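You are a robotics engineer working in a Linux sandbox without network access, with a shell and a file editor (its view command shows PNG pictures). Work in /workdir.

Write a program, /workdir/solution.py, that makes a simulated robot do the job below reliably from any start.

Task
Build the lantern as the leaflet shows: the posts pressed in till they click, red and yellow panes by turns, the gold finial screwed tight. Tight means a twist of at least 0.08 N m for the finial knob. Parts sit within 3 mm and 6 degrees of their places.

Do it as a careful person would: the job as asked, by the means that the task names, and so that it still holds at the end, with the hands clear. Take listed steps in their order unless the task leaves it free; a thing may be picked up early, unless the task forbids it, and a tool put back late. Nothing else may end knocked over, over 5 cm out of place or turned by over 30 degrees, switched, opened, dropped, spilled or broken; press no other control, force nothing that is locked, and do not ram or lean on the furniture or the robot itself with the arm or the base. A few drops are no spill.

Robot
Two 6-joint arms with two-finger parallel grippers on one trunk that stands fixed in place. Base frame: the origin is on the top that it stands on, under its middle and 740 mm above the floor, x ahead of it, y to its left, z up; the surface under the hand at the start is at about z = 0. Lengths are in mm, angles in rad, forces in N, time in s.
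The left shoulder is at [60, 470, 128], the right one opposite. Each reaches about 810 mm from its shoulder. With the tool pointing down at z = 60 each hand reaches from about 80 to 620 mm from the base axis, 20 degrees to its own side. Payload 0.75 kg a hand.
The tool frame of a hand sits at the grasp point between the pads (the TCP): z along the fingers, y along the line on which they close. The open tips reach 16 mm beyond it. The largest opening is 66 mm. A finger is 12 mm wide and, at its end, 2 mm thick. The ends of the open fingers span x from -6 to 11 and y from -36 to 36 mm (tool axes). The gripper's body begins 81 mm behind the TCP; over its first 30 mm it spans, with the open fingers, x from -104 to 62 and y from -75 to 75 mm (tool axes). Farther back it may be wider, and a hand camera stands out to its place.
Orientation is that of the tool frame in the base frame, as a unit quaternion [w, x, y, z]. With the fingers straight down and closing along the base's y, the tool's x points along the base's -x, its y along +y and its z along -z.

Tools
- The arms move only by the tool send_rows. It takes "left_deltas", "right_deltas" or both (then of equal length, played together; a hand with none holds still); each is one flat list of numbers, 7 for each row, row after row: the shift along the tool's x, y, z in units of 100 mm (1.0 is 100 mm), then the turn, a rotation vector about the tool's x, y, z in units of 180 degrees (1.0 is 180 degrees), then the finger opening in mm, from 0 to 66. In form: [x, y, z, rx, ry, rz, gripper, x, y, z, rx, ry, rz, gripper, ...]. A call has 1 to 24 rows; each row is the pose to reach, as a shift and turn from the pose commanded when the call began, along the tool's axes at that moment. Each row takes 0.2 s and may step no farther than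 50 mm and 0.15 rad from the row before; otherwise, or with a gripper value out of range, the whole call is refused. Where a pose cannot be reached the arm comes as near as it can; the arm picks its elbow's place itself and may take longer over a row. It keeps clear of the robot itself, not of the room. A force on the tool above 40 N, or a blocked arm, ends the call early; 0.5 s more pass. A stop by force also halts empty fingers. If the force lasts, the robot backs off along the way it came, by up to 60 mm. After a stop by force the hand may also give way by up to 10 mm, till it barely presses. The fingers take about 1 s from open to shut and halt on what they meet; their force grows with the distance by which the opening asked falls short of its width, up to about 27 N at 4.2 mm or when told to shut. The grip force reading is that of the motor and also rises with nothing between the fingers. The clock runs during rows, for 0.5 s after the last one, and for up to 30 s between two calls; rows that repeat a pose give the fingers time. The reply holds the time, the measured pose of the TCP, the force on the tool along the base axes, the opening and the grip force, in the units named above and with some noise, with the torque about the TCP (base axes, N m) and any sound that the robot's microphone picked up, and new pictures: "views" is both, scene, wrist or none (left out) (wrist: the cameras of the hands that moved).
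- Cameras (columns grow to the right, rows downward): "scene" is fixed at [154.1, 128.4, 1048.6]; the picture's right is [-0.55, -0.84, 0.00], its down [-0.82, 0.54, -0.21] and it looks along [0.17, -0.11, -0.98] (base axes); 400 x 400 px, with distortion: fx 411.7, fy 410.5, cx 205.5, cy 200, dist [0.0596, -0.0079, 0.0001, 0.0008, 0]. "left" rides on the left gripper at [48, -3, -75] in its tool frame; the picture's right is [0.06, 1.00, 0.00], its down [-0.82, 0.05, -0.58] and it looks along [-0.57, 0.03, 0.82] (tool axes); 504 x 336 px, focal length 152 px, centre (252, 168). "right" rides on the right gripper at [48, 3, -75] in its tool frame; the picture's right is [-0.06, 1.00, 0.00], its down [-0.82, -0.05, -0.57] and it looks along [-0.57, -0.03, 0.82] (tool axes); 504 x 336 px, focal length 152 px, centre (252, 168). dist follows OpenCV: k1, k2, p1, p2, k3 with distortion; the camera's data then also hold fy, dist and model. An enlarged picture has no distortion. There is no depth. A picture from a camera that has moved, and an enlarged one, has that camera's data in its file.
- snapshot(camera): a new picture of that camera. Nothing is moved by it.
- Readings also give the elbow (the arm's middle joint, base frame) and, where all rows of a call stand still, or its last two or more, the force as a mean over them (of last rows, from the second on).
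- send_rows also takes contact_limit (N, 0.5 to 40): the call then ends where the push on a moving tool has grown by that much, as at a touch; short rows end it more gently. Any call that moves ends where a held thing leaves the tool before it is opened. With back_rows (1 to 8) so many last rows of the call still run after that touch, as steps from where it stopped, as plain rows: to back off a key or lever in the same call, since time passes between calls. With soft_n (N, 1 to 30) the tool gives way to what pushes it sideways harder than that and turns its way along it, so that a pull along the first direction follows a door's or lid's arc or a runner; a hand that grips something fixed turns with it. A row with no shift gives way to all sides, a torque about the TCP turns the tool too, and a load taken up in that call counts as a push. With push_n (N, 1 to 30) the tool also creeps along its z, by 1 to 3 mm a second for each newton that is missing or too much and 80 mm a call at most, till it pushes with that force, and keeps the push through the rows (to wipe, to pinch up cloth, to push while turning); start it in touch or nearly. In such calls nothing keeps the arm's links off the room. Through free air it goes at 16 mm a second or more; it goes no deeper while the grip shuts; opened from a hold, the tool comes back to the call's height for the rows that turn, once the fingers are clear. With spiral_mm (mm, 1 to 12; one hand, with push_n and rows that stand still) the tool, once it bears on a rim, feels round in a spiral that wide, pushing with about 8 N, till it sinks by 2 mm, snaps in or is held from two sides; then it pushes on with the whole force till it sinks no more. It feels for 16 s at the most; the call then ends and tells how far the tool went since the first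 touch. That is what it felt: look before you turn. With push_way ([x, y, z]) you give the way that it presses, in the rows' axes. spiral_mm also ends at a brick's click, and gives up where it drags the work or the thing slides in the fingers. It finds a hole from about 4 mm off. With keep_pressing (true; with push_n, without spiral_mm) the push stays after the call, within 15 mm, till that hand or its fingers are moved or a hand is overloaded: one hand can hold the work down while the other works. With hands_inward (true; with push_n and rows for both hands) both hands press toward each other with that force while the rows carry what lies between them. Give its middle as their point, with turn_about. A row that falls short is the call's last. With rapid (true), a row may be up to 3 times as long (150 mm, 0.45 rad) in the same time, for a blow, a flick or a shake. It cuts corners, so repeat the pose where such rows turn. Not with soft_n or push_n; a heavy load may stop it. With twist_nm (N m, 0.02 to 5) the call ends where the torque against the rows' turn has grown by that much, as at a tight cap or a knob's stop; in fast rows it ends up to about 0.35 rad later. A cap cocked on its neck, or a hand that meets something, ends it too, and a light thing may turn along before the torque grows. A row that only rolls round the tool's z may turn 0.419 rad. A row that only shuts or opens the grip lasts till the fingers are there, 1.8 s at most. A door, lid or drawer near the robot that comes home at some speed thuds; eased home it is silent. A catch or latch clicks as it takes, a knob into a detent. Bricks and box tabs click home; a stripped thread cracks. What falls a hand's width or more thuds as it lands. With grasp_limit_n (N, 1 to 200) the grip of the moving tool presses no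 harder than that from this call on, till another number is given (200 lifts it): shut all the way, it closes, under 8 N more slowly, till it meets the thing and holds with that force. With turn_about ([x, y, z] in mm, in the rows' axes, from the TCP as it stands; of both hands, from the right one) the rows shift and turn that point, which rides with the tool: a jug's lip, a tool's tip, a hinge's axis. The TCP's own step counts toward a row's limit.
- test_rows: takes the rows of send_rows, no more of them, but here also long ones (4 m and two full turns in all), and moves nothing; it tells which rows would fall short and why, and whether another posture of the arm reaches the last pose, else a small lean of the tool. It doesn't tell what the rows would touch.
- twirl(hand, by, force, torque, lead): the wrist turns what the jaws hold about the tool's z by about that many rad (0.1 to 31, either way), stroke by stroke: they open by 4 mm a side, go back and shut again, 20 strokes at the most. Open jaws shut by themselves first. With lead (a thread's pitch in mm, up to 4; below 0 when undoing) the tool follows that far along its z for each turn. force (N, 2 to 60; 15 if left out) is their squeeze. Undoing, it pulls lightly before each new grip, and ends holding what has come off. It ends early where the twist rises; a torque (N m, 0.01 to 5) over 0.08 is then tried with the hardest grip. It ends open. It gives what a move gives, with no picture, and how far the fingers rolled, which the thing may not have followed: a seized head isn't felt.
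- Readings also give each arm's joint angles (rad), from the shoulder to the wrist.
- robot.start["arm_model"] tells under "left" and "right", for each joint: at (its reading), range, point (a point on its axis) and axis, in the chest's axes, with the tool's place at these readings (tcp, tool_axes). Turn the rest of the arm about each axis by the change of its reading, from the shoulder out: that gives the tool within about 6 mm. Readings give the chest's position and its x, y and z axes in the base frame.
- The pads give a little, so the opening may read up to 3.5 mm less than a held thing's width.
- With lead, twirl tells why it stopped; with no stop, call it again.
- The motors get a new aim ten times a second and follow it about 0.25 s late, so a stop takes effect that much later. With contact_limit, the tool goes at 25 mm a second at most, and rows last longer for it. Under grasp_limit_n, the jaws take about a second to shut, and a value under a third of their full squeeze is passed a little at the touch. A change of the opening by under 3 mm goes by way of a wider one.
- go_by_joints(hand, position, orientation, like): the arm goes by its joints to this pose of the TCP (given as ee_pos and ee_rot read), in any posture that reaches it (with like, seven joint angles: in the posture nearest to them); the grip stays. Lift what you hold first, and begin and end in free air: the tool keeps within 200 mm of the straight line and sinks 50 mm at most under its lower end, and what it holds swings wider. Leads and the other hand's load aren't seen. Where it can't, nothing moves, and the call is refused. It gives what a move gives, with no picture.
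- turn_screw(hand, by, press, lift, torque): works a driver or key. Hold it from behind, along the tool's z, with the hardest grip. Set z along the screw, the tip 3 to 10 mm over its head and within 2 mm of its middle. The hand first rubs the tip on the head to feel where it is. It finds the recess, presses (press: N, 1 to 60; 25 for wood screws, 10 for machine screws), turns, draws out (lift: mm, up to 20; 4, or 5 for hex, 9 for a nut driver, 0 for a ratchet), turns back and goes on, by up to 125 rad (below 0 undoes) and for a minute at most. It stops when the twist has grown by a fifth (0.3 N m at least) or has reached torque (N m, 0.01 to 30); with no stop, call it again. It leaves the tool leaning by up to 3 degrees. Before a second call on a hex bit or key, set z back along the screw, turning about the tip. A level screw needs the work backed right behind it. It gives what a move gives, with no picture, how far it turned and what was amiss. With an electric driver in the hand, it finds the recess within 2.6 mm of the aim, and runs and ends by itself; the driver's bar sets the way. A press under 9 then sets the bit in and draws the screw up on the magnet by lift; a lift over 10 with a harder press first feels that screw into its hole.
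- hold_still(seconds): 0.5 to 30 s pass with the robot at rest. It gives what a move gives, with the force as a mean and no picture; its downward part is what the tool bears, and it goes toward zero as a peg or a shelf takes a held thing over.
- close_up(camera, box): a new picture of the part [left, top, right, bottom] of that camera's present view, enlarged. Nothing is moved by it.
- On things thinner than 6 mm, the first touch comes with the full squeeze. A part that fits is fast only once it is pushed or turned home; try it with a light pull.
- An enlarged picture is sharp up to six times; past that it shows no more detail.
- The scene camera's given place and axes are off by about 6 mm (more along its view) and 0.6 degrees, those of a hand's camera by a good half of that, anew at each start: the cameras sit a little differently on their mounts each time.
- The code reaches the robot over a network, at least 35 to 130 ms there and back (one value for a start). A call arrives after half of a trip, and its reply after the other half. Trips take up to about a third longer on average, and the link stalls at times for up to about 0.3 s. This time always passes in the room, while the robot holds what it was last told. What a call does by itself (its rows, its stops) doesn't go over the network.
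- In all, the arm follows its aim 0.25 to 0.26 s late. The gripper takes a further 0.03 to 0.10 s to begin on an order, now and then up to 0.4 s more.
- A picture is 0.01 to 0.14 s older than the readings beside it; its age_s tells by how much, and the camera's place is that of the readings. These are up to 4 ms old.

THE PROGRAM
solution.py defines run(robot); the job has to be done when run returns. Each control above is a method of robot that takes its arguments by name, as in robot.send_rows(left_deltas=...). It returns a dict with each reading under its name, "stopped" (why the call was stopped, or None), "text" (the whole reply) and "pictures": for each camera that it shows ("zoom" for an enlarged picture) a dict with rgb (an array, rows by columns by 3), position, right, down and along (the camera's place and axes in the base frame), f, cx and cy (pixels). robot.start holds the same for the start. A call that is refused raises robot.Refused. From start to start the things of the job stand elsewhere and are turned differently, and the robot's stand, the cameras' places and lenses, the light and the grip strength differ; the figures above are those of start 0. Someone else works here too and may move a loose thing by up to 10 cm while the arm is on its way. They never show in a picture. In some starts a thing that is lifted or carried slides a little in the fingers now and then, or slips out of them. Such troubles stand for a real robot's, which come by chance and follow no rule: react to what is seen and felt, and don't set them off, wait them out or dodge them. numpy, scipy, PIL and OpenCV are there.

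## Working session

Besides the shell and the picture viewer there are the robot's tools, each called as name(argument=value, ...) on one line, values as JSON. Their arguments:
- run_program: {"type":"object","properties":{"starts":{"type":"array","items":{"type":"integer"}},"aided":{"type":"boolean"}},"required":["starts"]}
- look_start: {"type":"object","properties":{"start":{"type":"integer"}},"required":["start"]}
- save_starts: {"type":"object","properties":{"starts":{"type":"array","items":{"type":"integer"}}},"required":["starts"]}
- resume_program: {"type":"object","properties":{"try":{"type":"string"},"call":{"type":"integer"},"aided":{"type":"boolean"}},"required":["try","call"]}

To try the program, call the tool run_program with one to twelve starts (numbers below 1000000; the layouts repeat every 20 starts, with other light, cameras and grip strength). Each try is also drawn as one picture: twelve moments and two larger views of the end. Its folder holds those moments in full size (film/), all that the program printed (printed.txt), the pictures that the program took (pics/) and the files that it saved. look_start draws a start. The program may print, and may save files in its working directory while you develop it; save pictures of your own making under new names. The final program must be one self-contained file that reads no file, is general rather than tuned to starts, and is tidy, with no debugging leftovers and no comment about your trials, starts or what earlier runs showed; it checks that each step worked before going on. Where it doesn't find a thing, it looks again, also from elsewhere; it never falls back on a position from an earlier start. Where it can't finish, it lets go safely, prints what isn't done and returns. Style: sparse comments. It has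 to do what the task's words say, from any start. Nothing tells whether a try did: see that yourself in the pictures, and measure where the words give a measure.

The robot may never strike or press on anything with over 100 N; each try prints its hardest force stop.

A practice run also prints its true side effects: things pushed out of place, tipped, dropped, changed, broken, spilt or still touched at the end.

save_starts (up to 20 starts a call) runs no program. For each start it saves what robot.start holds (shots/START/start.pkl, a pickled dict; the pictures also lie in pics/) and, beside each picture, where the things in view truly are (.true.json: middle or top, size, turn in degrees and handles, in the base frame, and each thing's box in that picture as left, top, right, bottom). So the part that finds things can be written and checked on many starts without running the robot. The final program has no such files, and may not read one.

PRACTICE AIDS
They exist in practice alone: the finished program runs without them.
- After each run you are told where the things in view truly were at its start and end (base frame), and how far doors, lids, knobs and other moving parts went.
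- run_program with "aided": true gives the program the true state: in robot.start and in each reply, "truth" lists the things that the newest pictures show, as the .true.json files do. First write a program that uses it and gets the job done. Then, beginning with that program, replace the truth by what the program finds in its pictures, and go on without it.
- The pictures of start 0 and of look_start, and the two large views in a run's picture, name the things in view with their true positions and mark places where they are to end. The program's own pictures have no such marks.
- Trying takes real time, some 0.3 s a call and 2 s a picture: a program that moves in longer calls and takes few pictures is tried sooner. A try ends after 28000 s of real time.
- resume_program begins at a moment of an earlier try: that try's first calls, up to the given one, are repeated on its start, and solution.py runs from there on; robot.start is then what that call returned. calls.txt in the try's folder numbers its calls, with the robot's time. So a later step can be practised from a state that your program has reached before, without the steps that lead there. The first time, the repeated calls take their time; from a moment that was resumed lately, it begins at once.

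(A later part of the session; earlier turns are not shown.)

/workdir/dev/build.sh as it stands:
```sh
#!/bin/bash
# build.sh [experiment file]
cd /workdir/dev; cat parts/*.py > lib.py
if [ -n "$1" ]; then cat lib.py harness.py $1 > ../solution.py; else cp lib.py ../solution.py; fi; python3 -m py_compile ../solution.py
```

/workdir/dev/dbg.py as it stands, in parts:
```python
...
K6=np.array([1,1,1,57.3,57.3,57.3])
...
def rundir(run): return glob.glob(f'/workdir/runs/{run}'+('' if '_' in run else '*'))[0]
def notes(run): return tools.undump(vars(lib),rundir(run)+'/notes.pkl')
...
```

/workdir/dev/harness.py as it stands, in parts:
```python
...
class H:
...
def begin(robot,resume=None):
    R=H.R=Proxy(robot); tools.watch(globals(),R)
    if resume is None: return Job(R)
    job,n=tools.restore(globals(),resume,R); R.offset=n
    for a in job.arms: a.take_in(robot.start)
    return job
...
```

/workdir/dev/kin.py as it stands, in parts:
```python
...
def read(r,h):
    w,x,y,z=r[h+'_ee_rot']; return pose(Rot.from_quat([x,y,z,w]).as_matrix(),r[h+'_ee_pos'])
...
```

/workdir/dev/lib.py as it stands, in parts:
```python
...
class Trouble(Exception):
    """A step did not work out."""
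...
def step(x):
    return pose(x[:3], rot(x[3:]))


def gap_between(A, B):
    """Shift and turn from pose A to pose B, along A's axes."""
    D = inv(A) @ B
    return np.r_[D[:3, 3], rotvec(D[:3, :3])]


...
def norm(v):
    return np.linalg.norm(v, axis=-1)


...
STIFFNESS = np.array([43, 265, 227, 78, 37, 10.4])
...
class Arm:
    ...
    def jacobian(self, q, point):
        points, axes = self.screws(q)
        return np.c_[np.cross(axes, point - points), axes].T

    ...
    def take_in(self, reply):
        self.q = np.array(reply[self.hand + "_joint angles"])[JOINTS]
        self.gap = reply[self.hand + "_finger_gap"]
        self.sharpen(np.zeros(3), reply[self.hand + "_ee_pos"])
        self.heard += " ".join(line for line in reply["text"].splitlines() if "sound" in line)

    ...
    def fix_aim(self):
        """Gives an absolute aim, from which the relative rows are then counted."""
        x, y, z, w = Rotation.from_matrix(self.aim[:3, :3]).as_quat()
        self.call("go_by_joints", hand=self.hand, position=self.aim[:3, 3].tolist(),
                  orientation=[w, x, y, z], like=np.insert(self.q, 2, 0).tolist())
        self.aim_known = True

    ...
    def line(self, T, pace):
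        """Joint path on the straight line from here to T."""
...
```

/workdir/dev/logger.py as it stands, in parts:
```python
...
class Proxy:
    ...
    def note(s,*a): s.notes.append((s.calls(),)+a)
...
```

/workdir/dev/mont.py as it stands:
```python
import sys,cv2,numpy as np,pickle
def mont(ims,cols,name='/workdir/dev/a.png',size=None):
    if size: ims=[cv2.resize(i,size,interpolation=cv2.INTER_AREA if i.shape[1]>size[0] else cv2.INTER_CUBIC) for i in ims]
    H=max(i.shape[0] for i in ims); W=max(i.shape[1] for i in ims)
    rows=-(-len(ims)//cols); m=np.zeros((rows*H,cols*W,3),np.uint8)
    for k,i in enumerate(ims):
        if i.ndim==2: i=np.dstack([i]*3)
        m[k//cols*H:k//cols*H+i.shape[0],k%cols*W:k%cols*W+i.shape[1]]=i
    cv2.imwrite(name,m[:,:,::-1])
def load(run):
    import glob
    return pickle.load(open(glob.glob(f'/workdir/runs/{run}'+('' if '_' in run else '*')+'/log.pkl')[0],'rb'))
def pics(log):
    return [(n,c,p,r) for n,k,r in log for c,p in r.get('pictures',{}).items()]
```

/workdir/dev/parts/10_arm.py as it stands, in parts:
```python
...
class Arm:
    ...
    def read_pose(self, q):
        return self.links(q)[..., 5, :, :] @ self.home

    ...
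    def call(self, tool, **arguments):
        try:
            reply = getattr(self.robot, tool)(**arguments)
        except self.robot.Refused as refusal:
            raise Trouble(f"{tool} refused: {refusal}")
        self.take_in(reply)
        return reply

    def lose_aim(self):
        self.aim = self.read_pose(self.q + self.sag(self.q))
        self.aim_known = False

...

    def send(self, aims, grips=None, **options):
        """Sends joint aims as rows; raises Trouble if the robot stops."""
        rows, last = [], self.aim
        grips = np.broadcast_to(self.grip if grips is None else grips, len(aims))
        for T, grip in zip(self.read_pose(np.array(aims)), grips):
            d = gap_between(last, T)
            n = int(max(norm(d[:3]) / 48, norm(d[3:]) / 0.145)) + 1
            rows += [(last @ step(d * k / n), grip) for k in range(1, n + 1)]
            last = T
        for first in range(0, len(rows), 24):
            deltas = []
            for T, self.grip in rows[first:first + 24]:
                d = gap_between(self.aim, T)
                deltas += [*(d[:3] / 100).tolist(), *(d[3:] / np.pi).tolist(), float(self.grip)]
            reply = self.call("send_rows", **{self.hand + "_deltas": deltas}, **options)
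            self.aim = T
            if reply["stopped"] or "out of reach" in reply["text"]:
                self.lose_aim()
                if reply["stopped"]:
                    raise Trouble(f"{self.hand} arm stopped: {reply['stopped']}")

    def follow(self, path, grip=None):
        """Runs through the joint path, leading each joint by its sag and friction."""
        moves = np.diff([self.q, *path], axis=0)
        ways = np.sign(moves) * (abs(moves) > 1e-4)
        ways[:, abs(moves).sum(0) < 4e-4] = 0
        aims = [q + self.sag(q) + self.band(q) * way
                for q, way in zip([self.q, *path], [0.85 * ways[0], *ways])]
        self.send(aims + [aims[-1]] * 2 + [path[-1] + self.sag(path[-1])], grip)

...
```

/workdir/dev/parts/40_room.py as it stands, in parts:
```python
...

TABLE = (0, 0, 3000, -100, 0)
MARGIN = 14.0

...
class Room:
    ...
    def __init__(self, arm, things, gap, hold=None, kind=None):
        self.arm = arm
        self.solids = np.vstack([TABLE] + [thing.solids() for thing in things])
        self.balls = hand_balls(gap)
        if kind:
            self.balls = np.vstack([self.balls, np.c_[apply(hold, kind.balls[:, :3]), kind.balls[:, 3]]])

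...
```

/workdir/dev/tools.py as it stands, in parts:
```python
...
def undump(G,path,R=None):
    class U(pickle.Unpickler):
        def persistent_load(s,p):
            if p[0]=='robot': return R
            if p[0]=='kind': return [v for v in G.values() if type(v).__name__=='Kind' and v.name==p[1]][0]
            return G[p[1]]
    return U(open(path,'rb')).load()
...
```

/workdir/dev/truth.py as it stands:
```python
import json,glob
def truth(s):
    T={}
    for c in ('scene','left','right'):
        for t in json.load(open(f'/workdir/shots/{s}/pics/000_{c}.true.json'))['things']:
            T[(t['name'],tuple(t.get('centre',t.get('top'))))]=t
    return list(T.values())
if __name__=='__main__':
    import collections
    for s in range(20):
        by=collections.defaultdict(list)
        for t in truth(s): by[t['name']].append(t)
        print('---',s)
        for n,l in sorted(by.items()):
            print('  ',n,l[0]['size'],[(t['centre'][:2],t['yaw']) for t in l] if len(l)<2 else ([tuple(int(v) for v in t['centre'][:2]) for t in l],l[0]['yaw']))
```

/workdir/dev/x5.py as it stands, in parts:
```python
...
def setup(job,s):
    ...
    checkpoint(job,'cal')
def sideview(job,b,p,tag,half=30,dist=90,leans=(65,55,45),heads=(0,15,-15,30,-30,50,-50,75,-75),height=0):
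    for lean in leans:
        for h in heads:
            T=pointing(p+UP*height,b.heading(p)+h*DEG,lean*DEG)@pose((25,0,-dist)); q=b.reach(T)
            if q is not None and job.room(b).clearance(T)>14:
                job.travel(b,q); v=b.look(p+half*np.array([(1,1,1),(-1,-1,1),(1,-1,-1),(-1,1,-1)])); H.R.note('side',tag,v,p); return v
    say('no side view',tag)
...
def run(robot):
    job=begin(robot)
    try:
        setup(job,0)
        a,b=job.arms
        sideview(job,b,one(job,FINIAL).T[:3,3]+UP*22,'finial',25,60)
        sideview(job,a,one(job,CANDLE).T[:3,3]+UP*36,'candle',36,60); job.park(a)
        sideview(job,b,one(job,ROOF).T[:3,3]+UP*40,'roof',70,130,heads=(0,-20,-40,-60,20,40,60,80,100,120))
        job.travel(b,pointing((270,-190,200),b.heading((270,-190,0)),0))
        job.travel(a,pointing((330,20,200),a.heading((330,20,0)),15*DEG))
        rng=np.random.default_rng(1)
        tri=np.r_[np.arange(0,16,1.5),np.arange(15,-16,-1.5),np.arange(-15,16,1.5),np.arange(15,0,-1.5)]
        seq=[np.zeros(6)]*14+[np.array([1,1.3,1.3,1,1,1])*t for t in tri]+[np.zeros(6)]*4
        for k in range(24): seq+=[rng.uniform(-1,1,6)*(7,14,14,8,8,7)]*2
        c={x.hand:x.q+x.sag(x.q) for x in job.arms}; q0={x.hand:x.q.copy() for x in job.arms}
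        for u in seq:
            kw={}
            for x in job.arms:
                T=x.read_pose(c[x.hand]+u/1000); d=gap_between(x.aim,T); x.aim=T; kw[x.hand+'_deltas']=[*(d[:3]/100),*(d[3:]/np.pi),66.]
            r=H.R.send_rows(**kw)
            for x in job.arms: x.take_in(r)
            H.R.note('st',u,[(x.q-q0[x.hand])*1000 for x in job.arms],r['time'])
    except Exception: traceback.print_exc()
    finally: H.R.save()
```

View /workdir/dev/a.png

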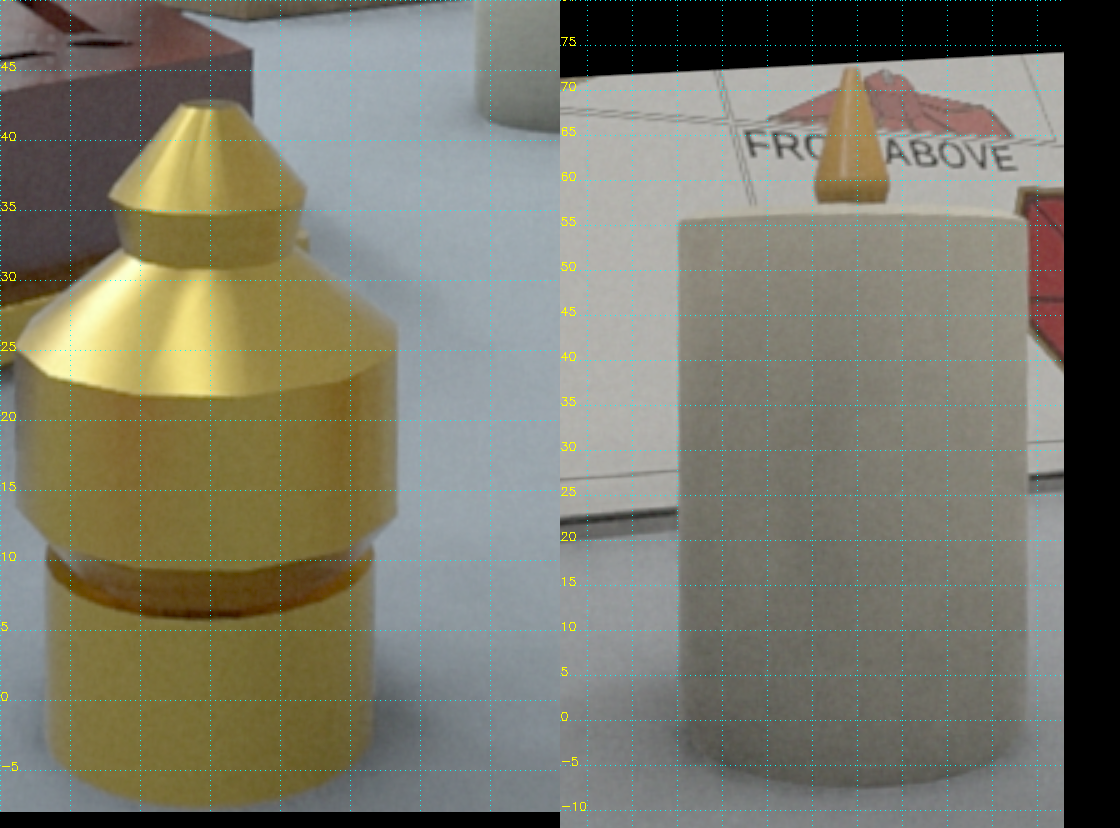

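```bash
cd /workdir/dev; python3 - <<'EOF'
p='parts/10_arm.py'; s=open(p).read()
a=s.index("    def send("); b=s.index("    def follow(")
s=s[:a]+'''    def send(self, aims, grip=None, **options):
        """Sends joint aims as rows; raises Trouble if the robot stops."""
        self.grip = self.grip if grip is None else grip
        todo = list(self.read_pose(np.array(aims)))
        while todo:
            rows, last = [], self.aim
            while todo and len(rows) < 24:
                d = gap_between(last, todo[0])
                n = int(max(norm(d[:3]) / 48, norm(d[3:]) / 0.145)) + 1
                last = last @ step(d / n) if n > 1 else todo.pop(0)
                d = gap_between(self.aim, last)
                rows.append([*d[:3] / 100, *d[3:] / np.pi, self.grip])
            reply = self.call("send_rows", **{self.hand + "_deltas": np.ravel(rows).tolist()}, **options)
            self.aim = last
            if reply["stopped"] or "out of reach" in reply["text"]:
                self.lose_aim()
            if reply["stopped"]:
                raise Trouble(f"{self.hand} arm stopped: {reply['stopped']}")

'''+s[b:]
open(p,'w').write(s)
p='parts/40_room.py'; s=open(p).read()
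s=s.replace("TABLE = (0, 0, 3000, -100, 0)\n","FIXTURES = [(0, 0, 3000, -100, 0), (0, 0, 45, 0, 1000), (60, 470, 115, 0, 210), (60, -470, 115, 0, 210)]\n").replace("[TABLE] +","[FIXTURES] +")
open(p,'w').write(s)
s=open('x5.py').read()
s=s.replace("begin(robot)","begin(robot,'/workdir/runs/010_start0/cp_cal.pkl')").replace("        setup(job,0)\n","")
s='\n'.join(l for l in s.split('\n') if not l.startswith('        sideview('))
open('x5.py','w').write(s)
EOF
./build.sh x5.py
```

```text
(no output)
```

resume_program(try="010_start0", call=45)

```text
start 0: the program ran to its end; ended at 205 s after 131 calls; force stops 0; side effects: none; picture: runs/011_start0/film.png
truly, at the start (base frame, mm): electric candle middle [451.0, -21.0, 36.0], turned -78.0 degrees; red pane middle [397.0, -265.0, 71.0], turned -86.0 degrees; red pane middle [438.0, -262.0, 71.0], turned -86.0 degrees; yellow pane middle [443.0, -342.0, 71.0], turned -86.0 degrees; red pane middle [483.0, -260.0, 71.0], turned -86.0 degrees; yellow pane middle [488.0, -339.0, 71.0], turned -86.0 degrees; lantern frame middle [191.0, 188.0, 7.0], turned -35.0 degrees; lantern roof middle [187.0, -296.0, 35.0], turned 13.0 degrees; lantern post middle [404.0, 239.0, 79.0], turned 110.0 degrees; lantern post middle [422.0, 190.0, 79.0], turned 110.0 degrees; lantern post middle [440.0, 142.0, 79.0], turned 110.0 degrees; lantern post middle [453.0, 257.0, 79.0], turned 110.0 degrees; lantern post middle [471.0, 208.0, 79.0], turned 110.0 degrees; lantern post middle [489.0, 160.0, 79.0], turned 110.0 degrees; finial knob middle [326.0, -220.0, 22.0], turned 84.0 degrees; post holder middle [447.0, 199.0, 9.0], turned -70.0 degrees
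truly, at the end (base frame, mm): electric candle middle [451.0, -21.0, 36.0], turned -78.0 degrees; red pane middle [397.0, -265.0, 71.0], turned -86.0 degrees; yellow pane middle [399.0, -345.0, 71.0], turned -86.0 degrees; red pane middle [438.0, -262.0, 71.0], turned -86.0 degrees; yellow pane middle [443.0, -342.0, 71.0], turned -86.0 degrees; red pane middle [483.0, -260.0, 71.0], turned -86.0 degrees; yellow pane middle [488.0, -339.0, 71.0], turned -86.0 degrees; lantern frame middle [191.0, 188.0, 7.0], turned -35.0 degrees; lantern roof middle [187.0, -296.0, 35.0], turned 13.0 degrees; lantern post middle [404.0, 239.0, 79.0], turned 110.0 degrees; lantern post middle [422.0, 190.0, 79.0], turned 110.0 degrees; lantern post middle [440.0, 142.0, 79.0], turned 110.0 degrees; lantern post middle [453.0, 257.0, 79.0], turned 110.0 degrees; lantern post middle [471.0, 208.0, 79.0], turned 110.0 degrees; lantern post middle [489.0, 160.0, 79.0], turned 110.0 degrees; finial knob middle [326.0, -220.0, 22.0], turned 84.0 degrees
real time 99 calls 176
```

```bash
cd /workdir/dev; python3 - <<'EOF'
from dbg import *
N=[n for n in notes('011') if n[1]=='st']
U=np.array([n[2] for n in N]); Q=np.array([n[3] for n in N])
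try:
    import matplotlib; print('mpl')
except Exception as e: print(e)
ims=[]
for j in range(6):
    im=np.full((240,1400,3),255,np.uint8)
    for g in range(-20,21,5): cv2.line(im,(0,120-g*6),(1400,120-g*6),(220,220,220))
    for y,c in((U[:,j],(0,0,0)),(Q[:,0,j],(255,0,0)),(Q[:,1,j],(0,0,255))):
        cv2.polylines(im,[np.c_[np.arange(len(y))*10.7+5,120-y*6].astype(np.int32)],False,c,1,cv2.LINE_AA)
    ims.append(im)
mont(ims,1)
EOF
```

```text
No module named 'matplotlib'
```

View /workdir/dev/a.png

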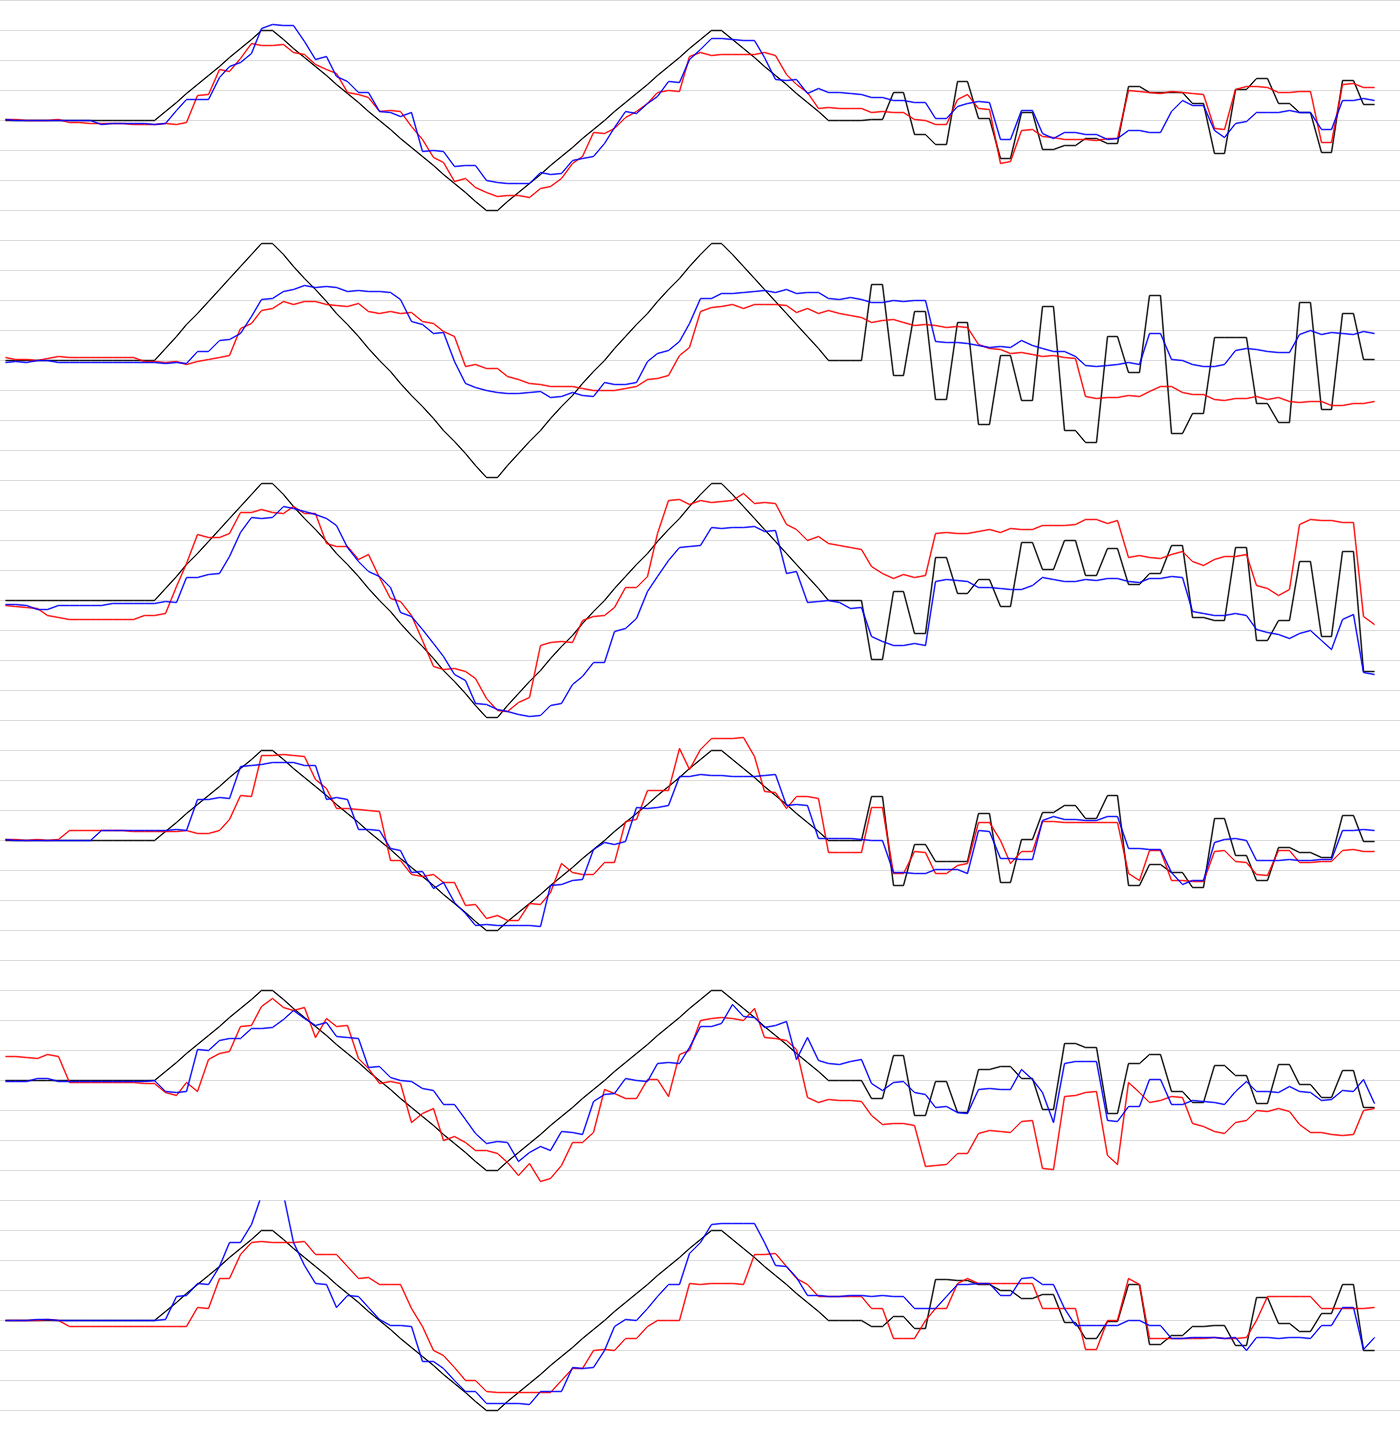

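```bash
cd /workdir/dev; cat > e15.py <<'EOF'
from dbg import *
N=[n for n in notes('011') if n[1]=='st']; L=load('011'); job,n0=tools.undump(vars(lib),rundir('010')+'/cp_cal.pkl')
U=np.array([n[2] for n in N]); Q=np.array([n[3] for n in N]); C=np.zeros_like(Q); X=[]
for i,n in enumerate(N):
    r=L[n[0]-n0][2]
    for k,a in enumerate(job.arms):
        a.take_in(r); F=np.array(r.get(a.hand+'_mean force',r[a.hand+'_contact_force'])); F=np.array(r[a.hand+'_contact_force']); M=np.array(r[a.hand+'_torque'])
        J=a.jacobian(a.q,a.read_pose(a.q)[:3,3]); tau=J[:3].T@F/1000+J[3:].T@M
        C[i,k]=Q[i,k]-tau/STIFFNESS*1000
ims=[]
for j in range(5):
    im=np.full((240,1400,3),255,np.uint8)
    for g in range(-20,21,5): cv2.line(im,(0,120-g*6),(1400,120-g*6),(220,220,220))
    for y,c in((U[:,j]/3,(0,0,0)),(C[:,0,j]-U[:,j],(255,0,0)),(C[:,1,j]-U[:,j],(0,0,255))):
        cv2.polylines(im,[np.c_[np.arange(len(y))*10.7+5,120-y*6].astype(np.int32)],False,c,1,cv2.LINE_AA)
    ims.append(im)
mont(ims,1)
for k,a in enumerate(job.arms):
    J=a.jacobian(a.q,a.read_pose(a.q)[:3,3]); D=(C[:,k]-U)/1000@J.T; print(a.q,(D.std(0)*K6),np.diff(D,axis=0).std(0)*K6, np.diff(D[:14],axis=0).std(0)*K6); print(np.corrcoef((C[:,k]-U).T))
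EOF
python3 e15.py
```

```text
[1.01 0.37 1.15 0.06 1.3  0.01] [5.54 5.87 8.1  2.27 1.38 0.46] [6.9  6.34 8.19 2.41 1.42 0.66] [5.1  3.64 3.44 1.06 0.68 0.54]
[[ 1.    0.15  0.32  0.22  0.27 -0.01]
 [ 0.15  1.    0.45 -0.09  0.8   0.1 ]
 [ 0.32  0.45  1.   -0.27  0.8   0.08]
 [ 0.22 -0.09 -0.27  1.   -0.22 -0.22]
 [ 0.27  0.8   0.8  -0.22  1.    0.02]
 [-0.01  0.1   0.08 -0.22  0.02  1.  ]]
[ 0.93 -0.02  1.69  0.02  1.43  0.03] [3.18 3.79 2.98 1.28 0.93 0.33] [3.77 4.46 3.11 1.41 1.04 0.43] [1.82 1.74 0.66 0.36 0.26 0.31]
[[ 1.    0.01  0.05  0.17  0.07  0.06]
 [ 0.01  1.    0.38 -0.09  0.7  -0.12]
 [ 0.05  0.38  1.   -0.09  0.76  0.02]
 [ 0.17 -0.09 -0.09  1.   -0.14 -0.24]
 [ 0.07  0.7   0.76 -0.14  1.   -0.02]
 [ 0.06 -0.12  0.02 -0.24 -0.02  1.  ]]
```

View /workdir/dev/a.png

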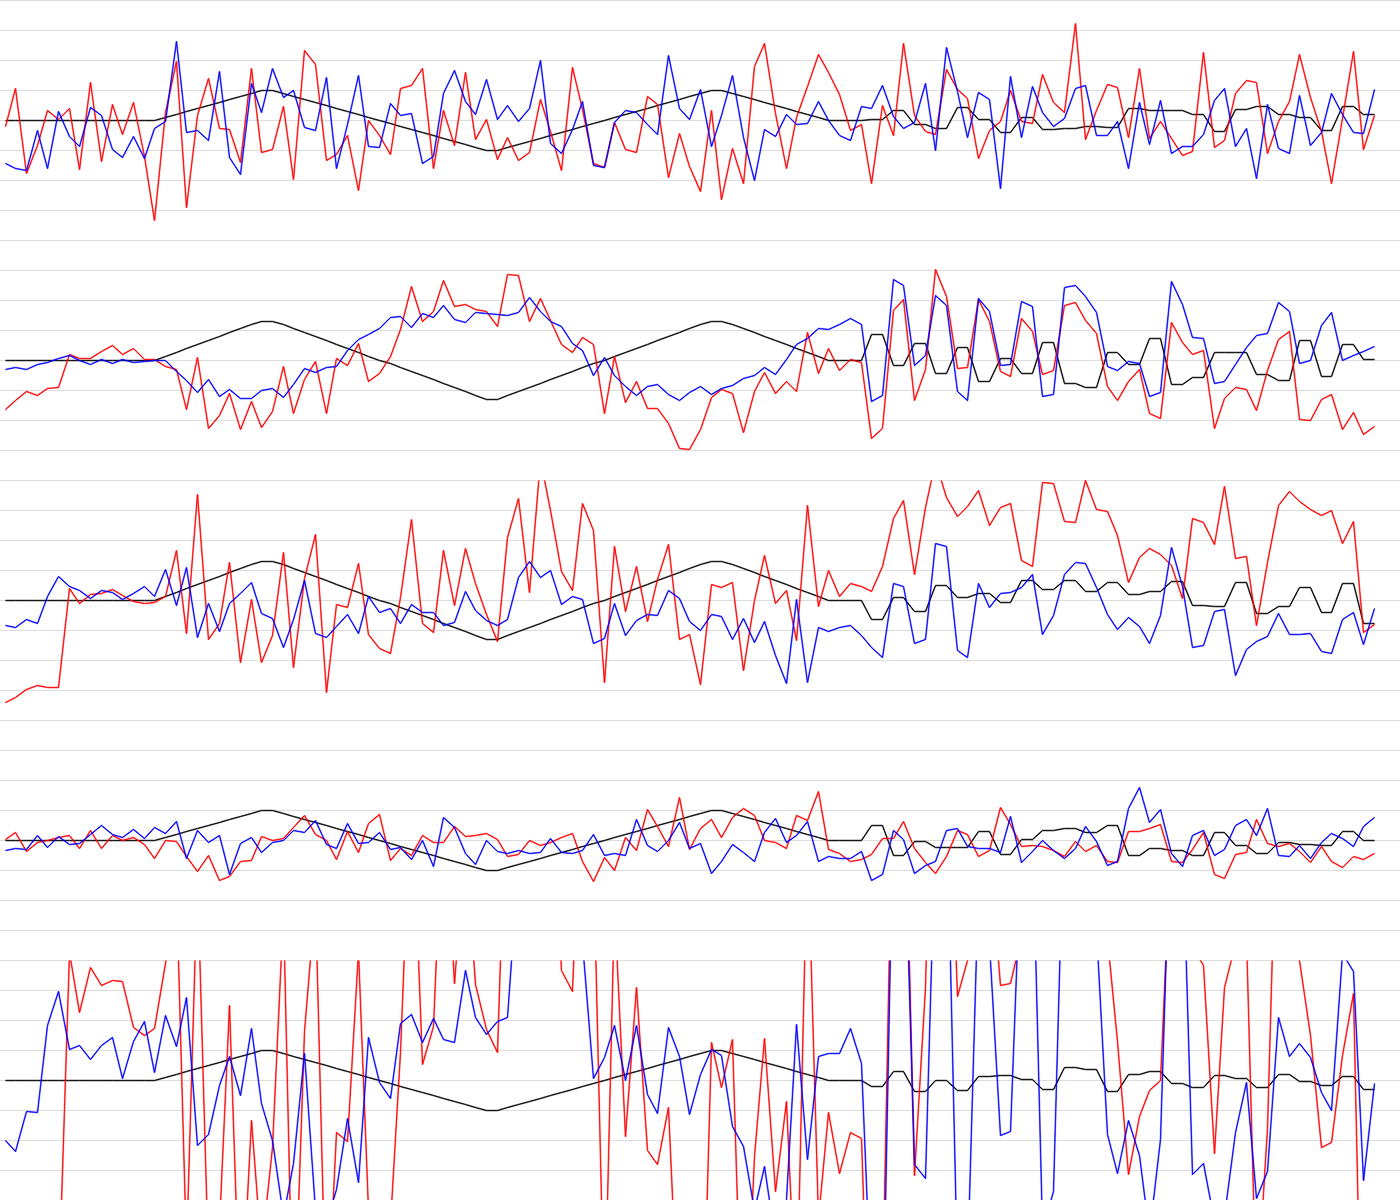

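```bash
cd /workdir/dev; python3 - <<'EOF'
s=open('x5.py').read()
a=s.index("            kw={}"); b=s.index("    except Exception")
s=s[:a]+'''            for x in job.arms[:1]:
                x.aim=x.read_pose(c[x.hand]+u/1000); x.fix_aim()
            H.R.note('st',u,[(x.q-q0[x.hand])*1000 for x in job.arms],H.R.log[-1][2]['time'])
'''+s[b:]
s=s.replace("[np.zeros(6)]*14+","[np.zeros(6)]*6+")
open('x5.py','w').write(s)
EOF
./build.sh x5.py
cat > e16.py <<'EOF'
from dbg import *
import sys
N=[n for n in notes(sys.argv[1]) if n[1]=='st']
U=np.array([n[2] for n in N]); Q=np.array([n[3] for n in N]); print(np.diff([n[4] for n in N])[:20])
ims=[]
for j in range(6):
    im=np.full((200,1300,3),255,np.uint8)
    for g in range(-20,21,5): cv2.line(im,(0,100-g*5),(1400,100-g*5),(220,220,220))
    for y,c in((U[:,j],(0,0,0)),(Q[:,0,j],(255,0,0))):
        cv2.polylines(im,[np.c_[np.arange(len(y))*10.5+5,100-y*5].astype(np.int32)],False,c,1,cv2.LINE_AA)
    ims.append(im)
mont(ims,1)
EOF
```

```text
(no output)
```

resume_program(try="010_start0", call=45)

```text
start 0: the program ran to its end; ended at 197 s after 123 calls; force stops 0; side effects: none; picture: runs/012_start0/film.png
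truly, at the start (base frame, mm): electric candle middle [451.0, -21.0, 36.0], turned -78.0 degrees; red pane middle [397.0, -265.0, 71.0], turned -86.0 degrees; red pane middle [438.0, -262.0, 71.0], turned -86.0 degrees; yellow pane middle [443.0, -342.0, 71.0], turned -86.0 degrees; red pane middle [483.0, -260.0, 71.0], turned -86.0 degrees; yellow pane middle [488.0, -339.0, 71.0], turned -86.0 degrees; lantern frame middle [191.0, 188.0, 7.0], turned -35.0 degrees; lantern roof middle [187.0, -296.0, 35.0], turned 13.0 degrees; lantern post middle [404.0, 239.0, 79.0], turned 110.0 degrees; lantern post middle [422.0, 190.0, 79.0], turned 110.0 degrees; lantern post middle [440.0, 142.0, 79.0], turned 110.0 degrees; lantern post middle [453.0, 257.0, 79.0], turned 110.0 degrees; lantern post middle [471.0, 208.0, 79.0], turned 110.0 degrees; lantern post middle [489.0, 160.0, 79.0], turned 110.0 degrees; finial knob middle [326.0, -220.0, 22.0], turned 84.0 degrees; post holder middle [447.0, 199.0, 9.0], turned -70.0 degrees
truly, at the end (base frame, mm): electric candle middle [451.0, -21.0, 36.0], turned -78.0 degrees; red pane middle [397.0, -265.0, 71.0], turned -86.0 degrees; yellow pane middle [399.0, -345.0, 71.0], turned -86.0 degrees; red pane middle [438.0, -262.0, 71.0], turned -86.0 degrees; yellow pane middle [443.0, -342.0, 71.0], turned -86.0 degrees; red pane middle [483.0, -260.0, 71.0], turned -86.0 degrees; yellow pane middle [488.0, -339.0, 71.0], turned -86.0 degrees; lantern frame middle [191.0, 188.0, 7.0], turned -35.0 degrees; lantern roof middle [187.0, -296.0, 35.0], turned 13.0 degrees; lantern post middle [404.0, 239.0, 79.0], turned 110.0 degrees; lantern post middle [422.0, 190.0, 79.0], turned 110.0 degrees; lantern post middle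 [440.0, 142.0, 79.0], turned 110.0 degrees; lantern post middle [453.0, 257.0, 79.0], turned 110.0 degrees; lantern post middle [471.0, 208.0, 79.0], turned 110.0 degrees; lantern post middle [489.0, 160.0, 79.0], turned 110.0 degrees; finial knob middle [326.0, -220.0, 22.0], turned 84.0 degrees
real time 107 calls 168
```

```bash
cd /workdir/dev; python3 e16.py 012
```

```text
[0.8 0.8 0.8 0.7 0.8 0.8 0.8 0.8 0.8 0.7 0.8 0.8 0.8 0.8 0.7 0.8 0.8 0.8 0.8 0.8]
```

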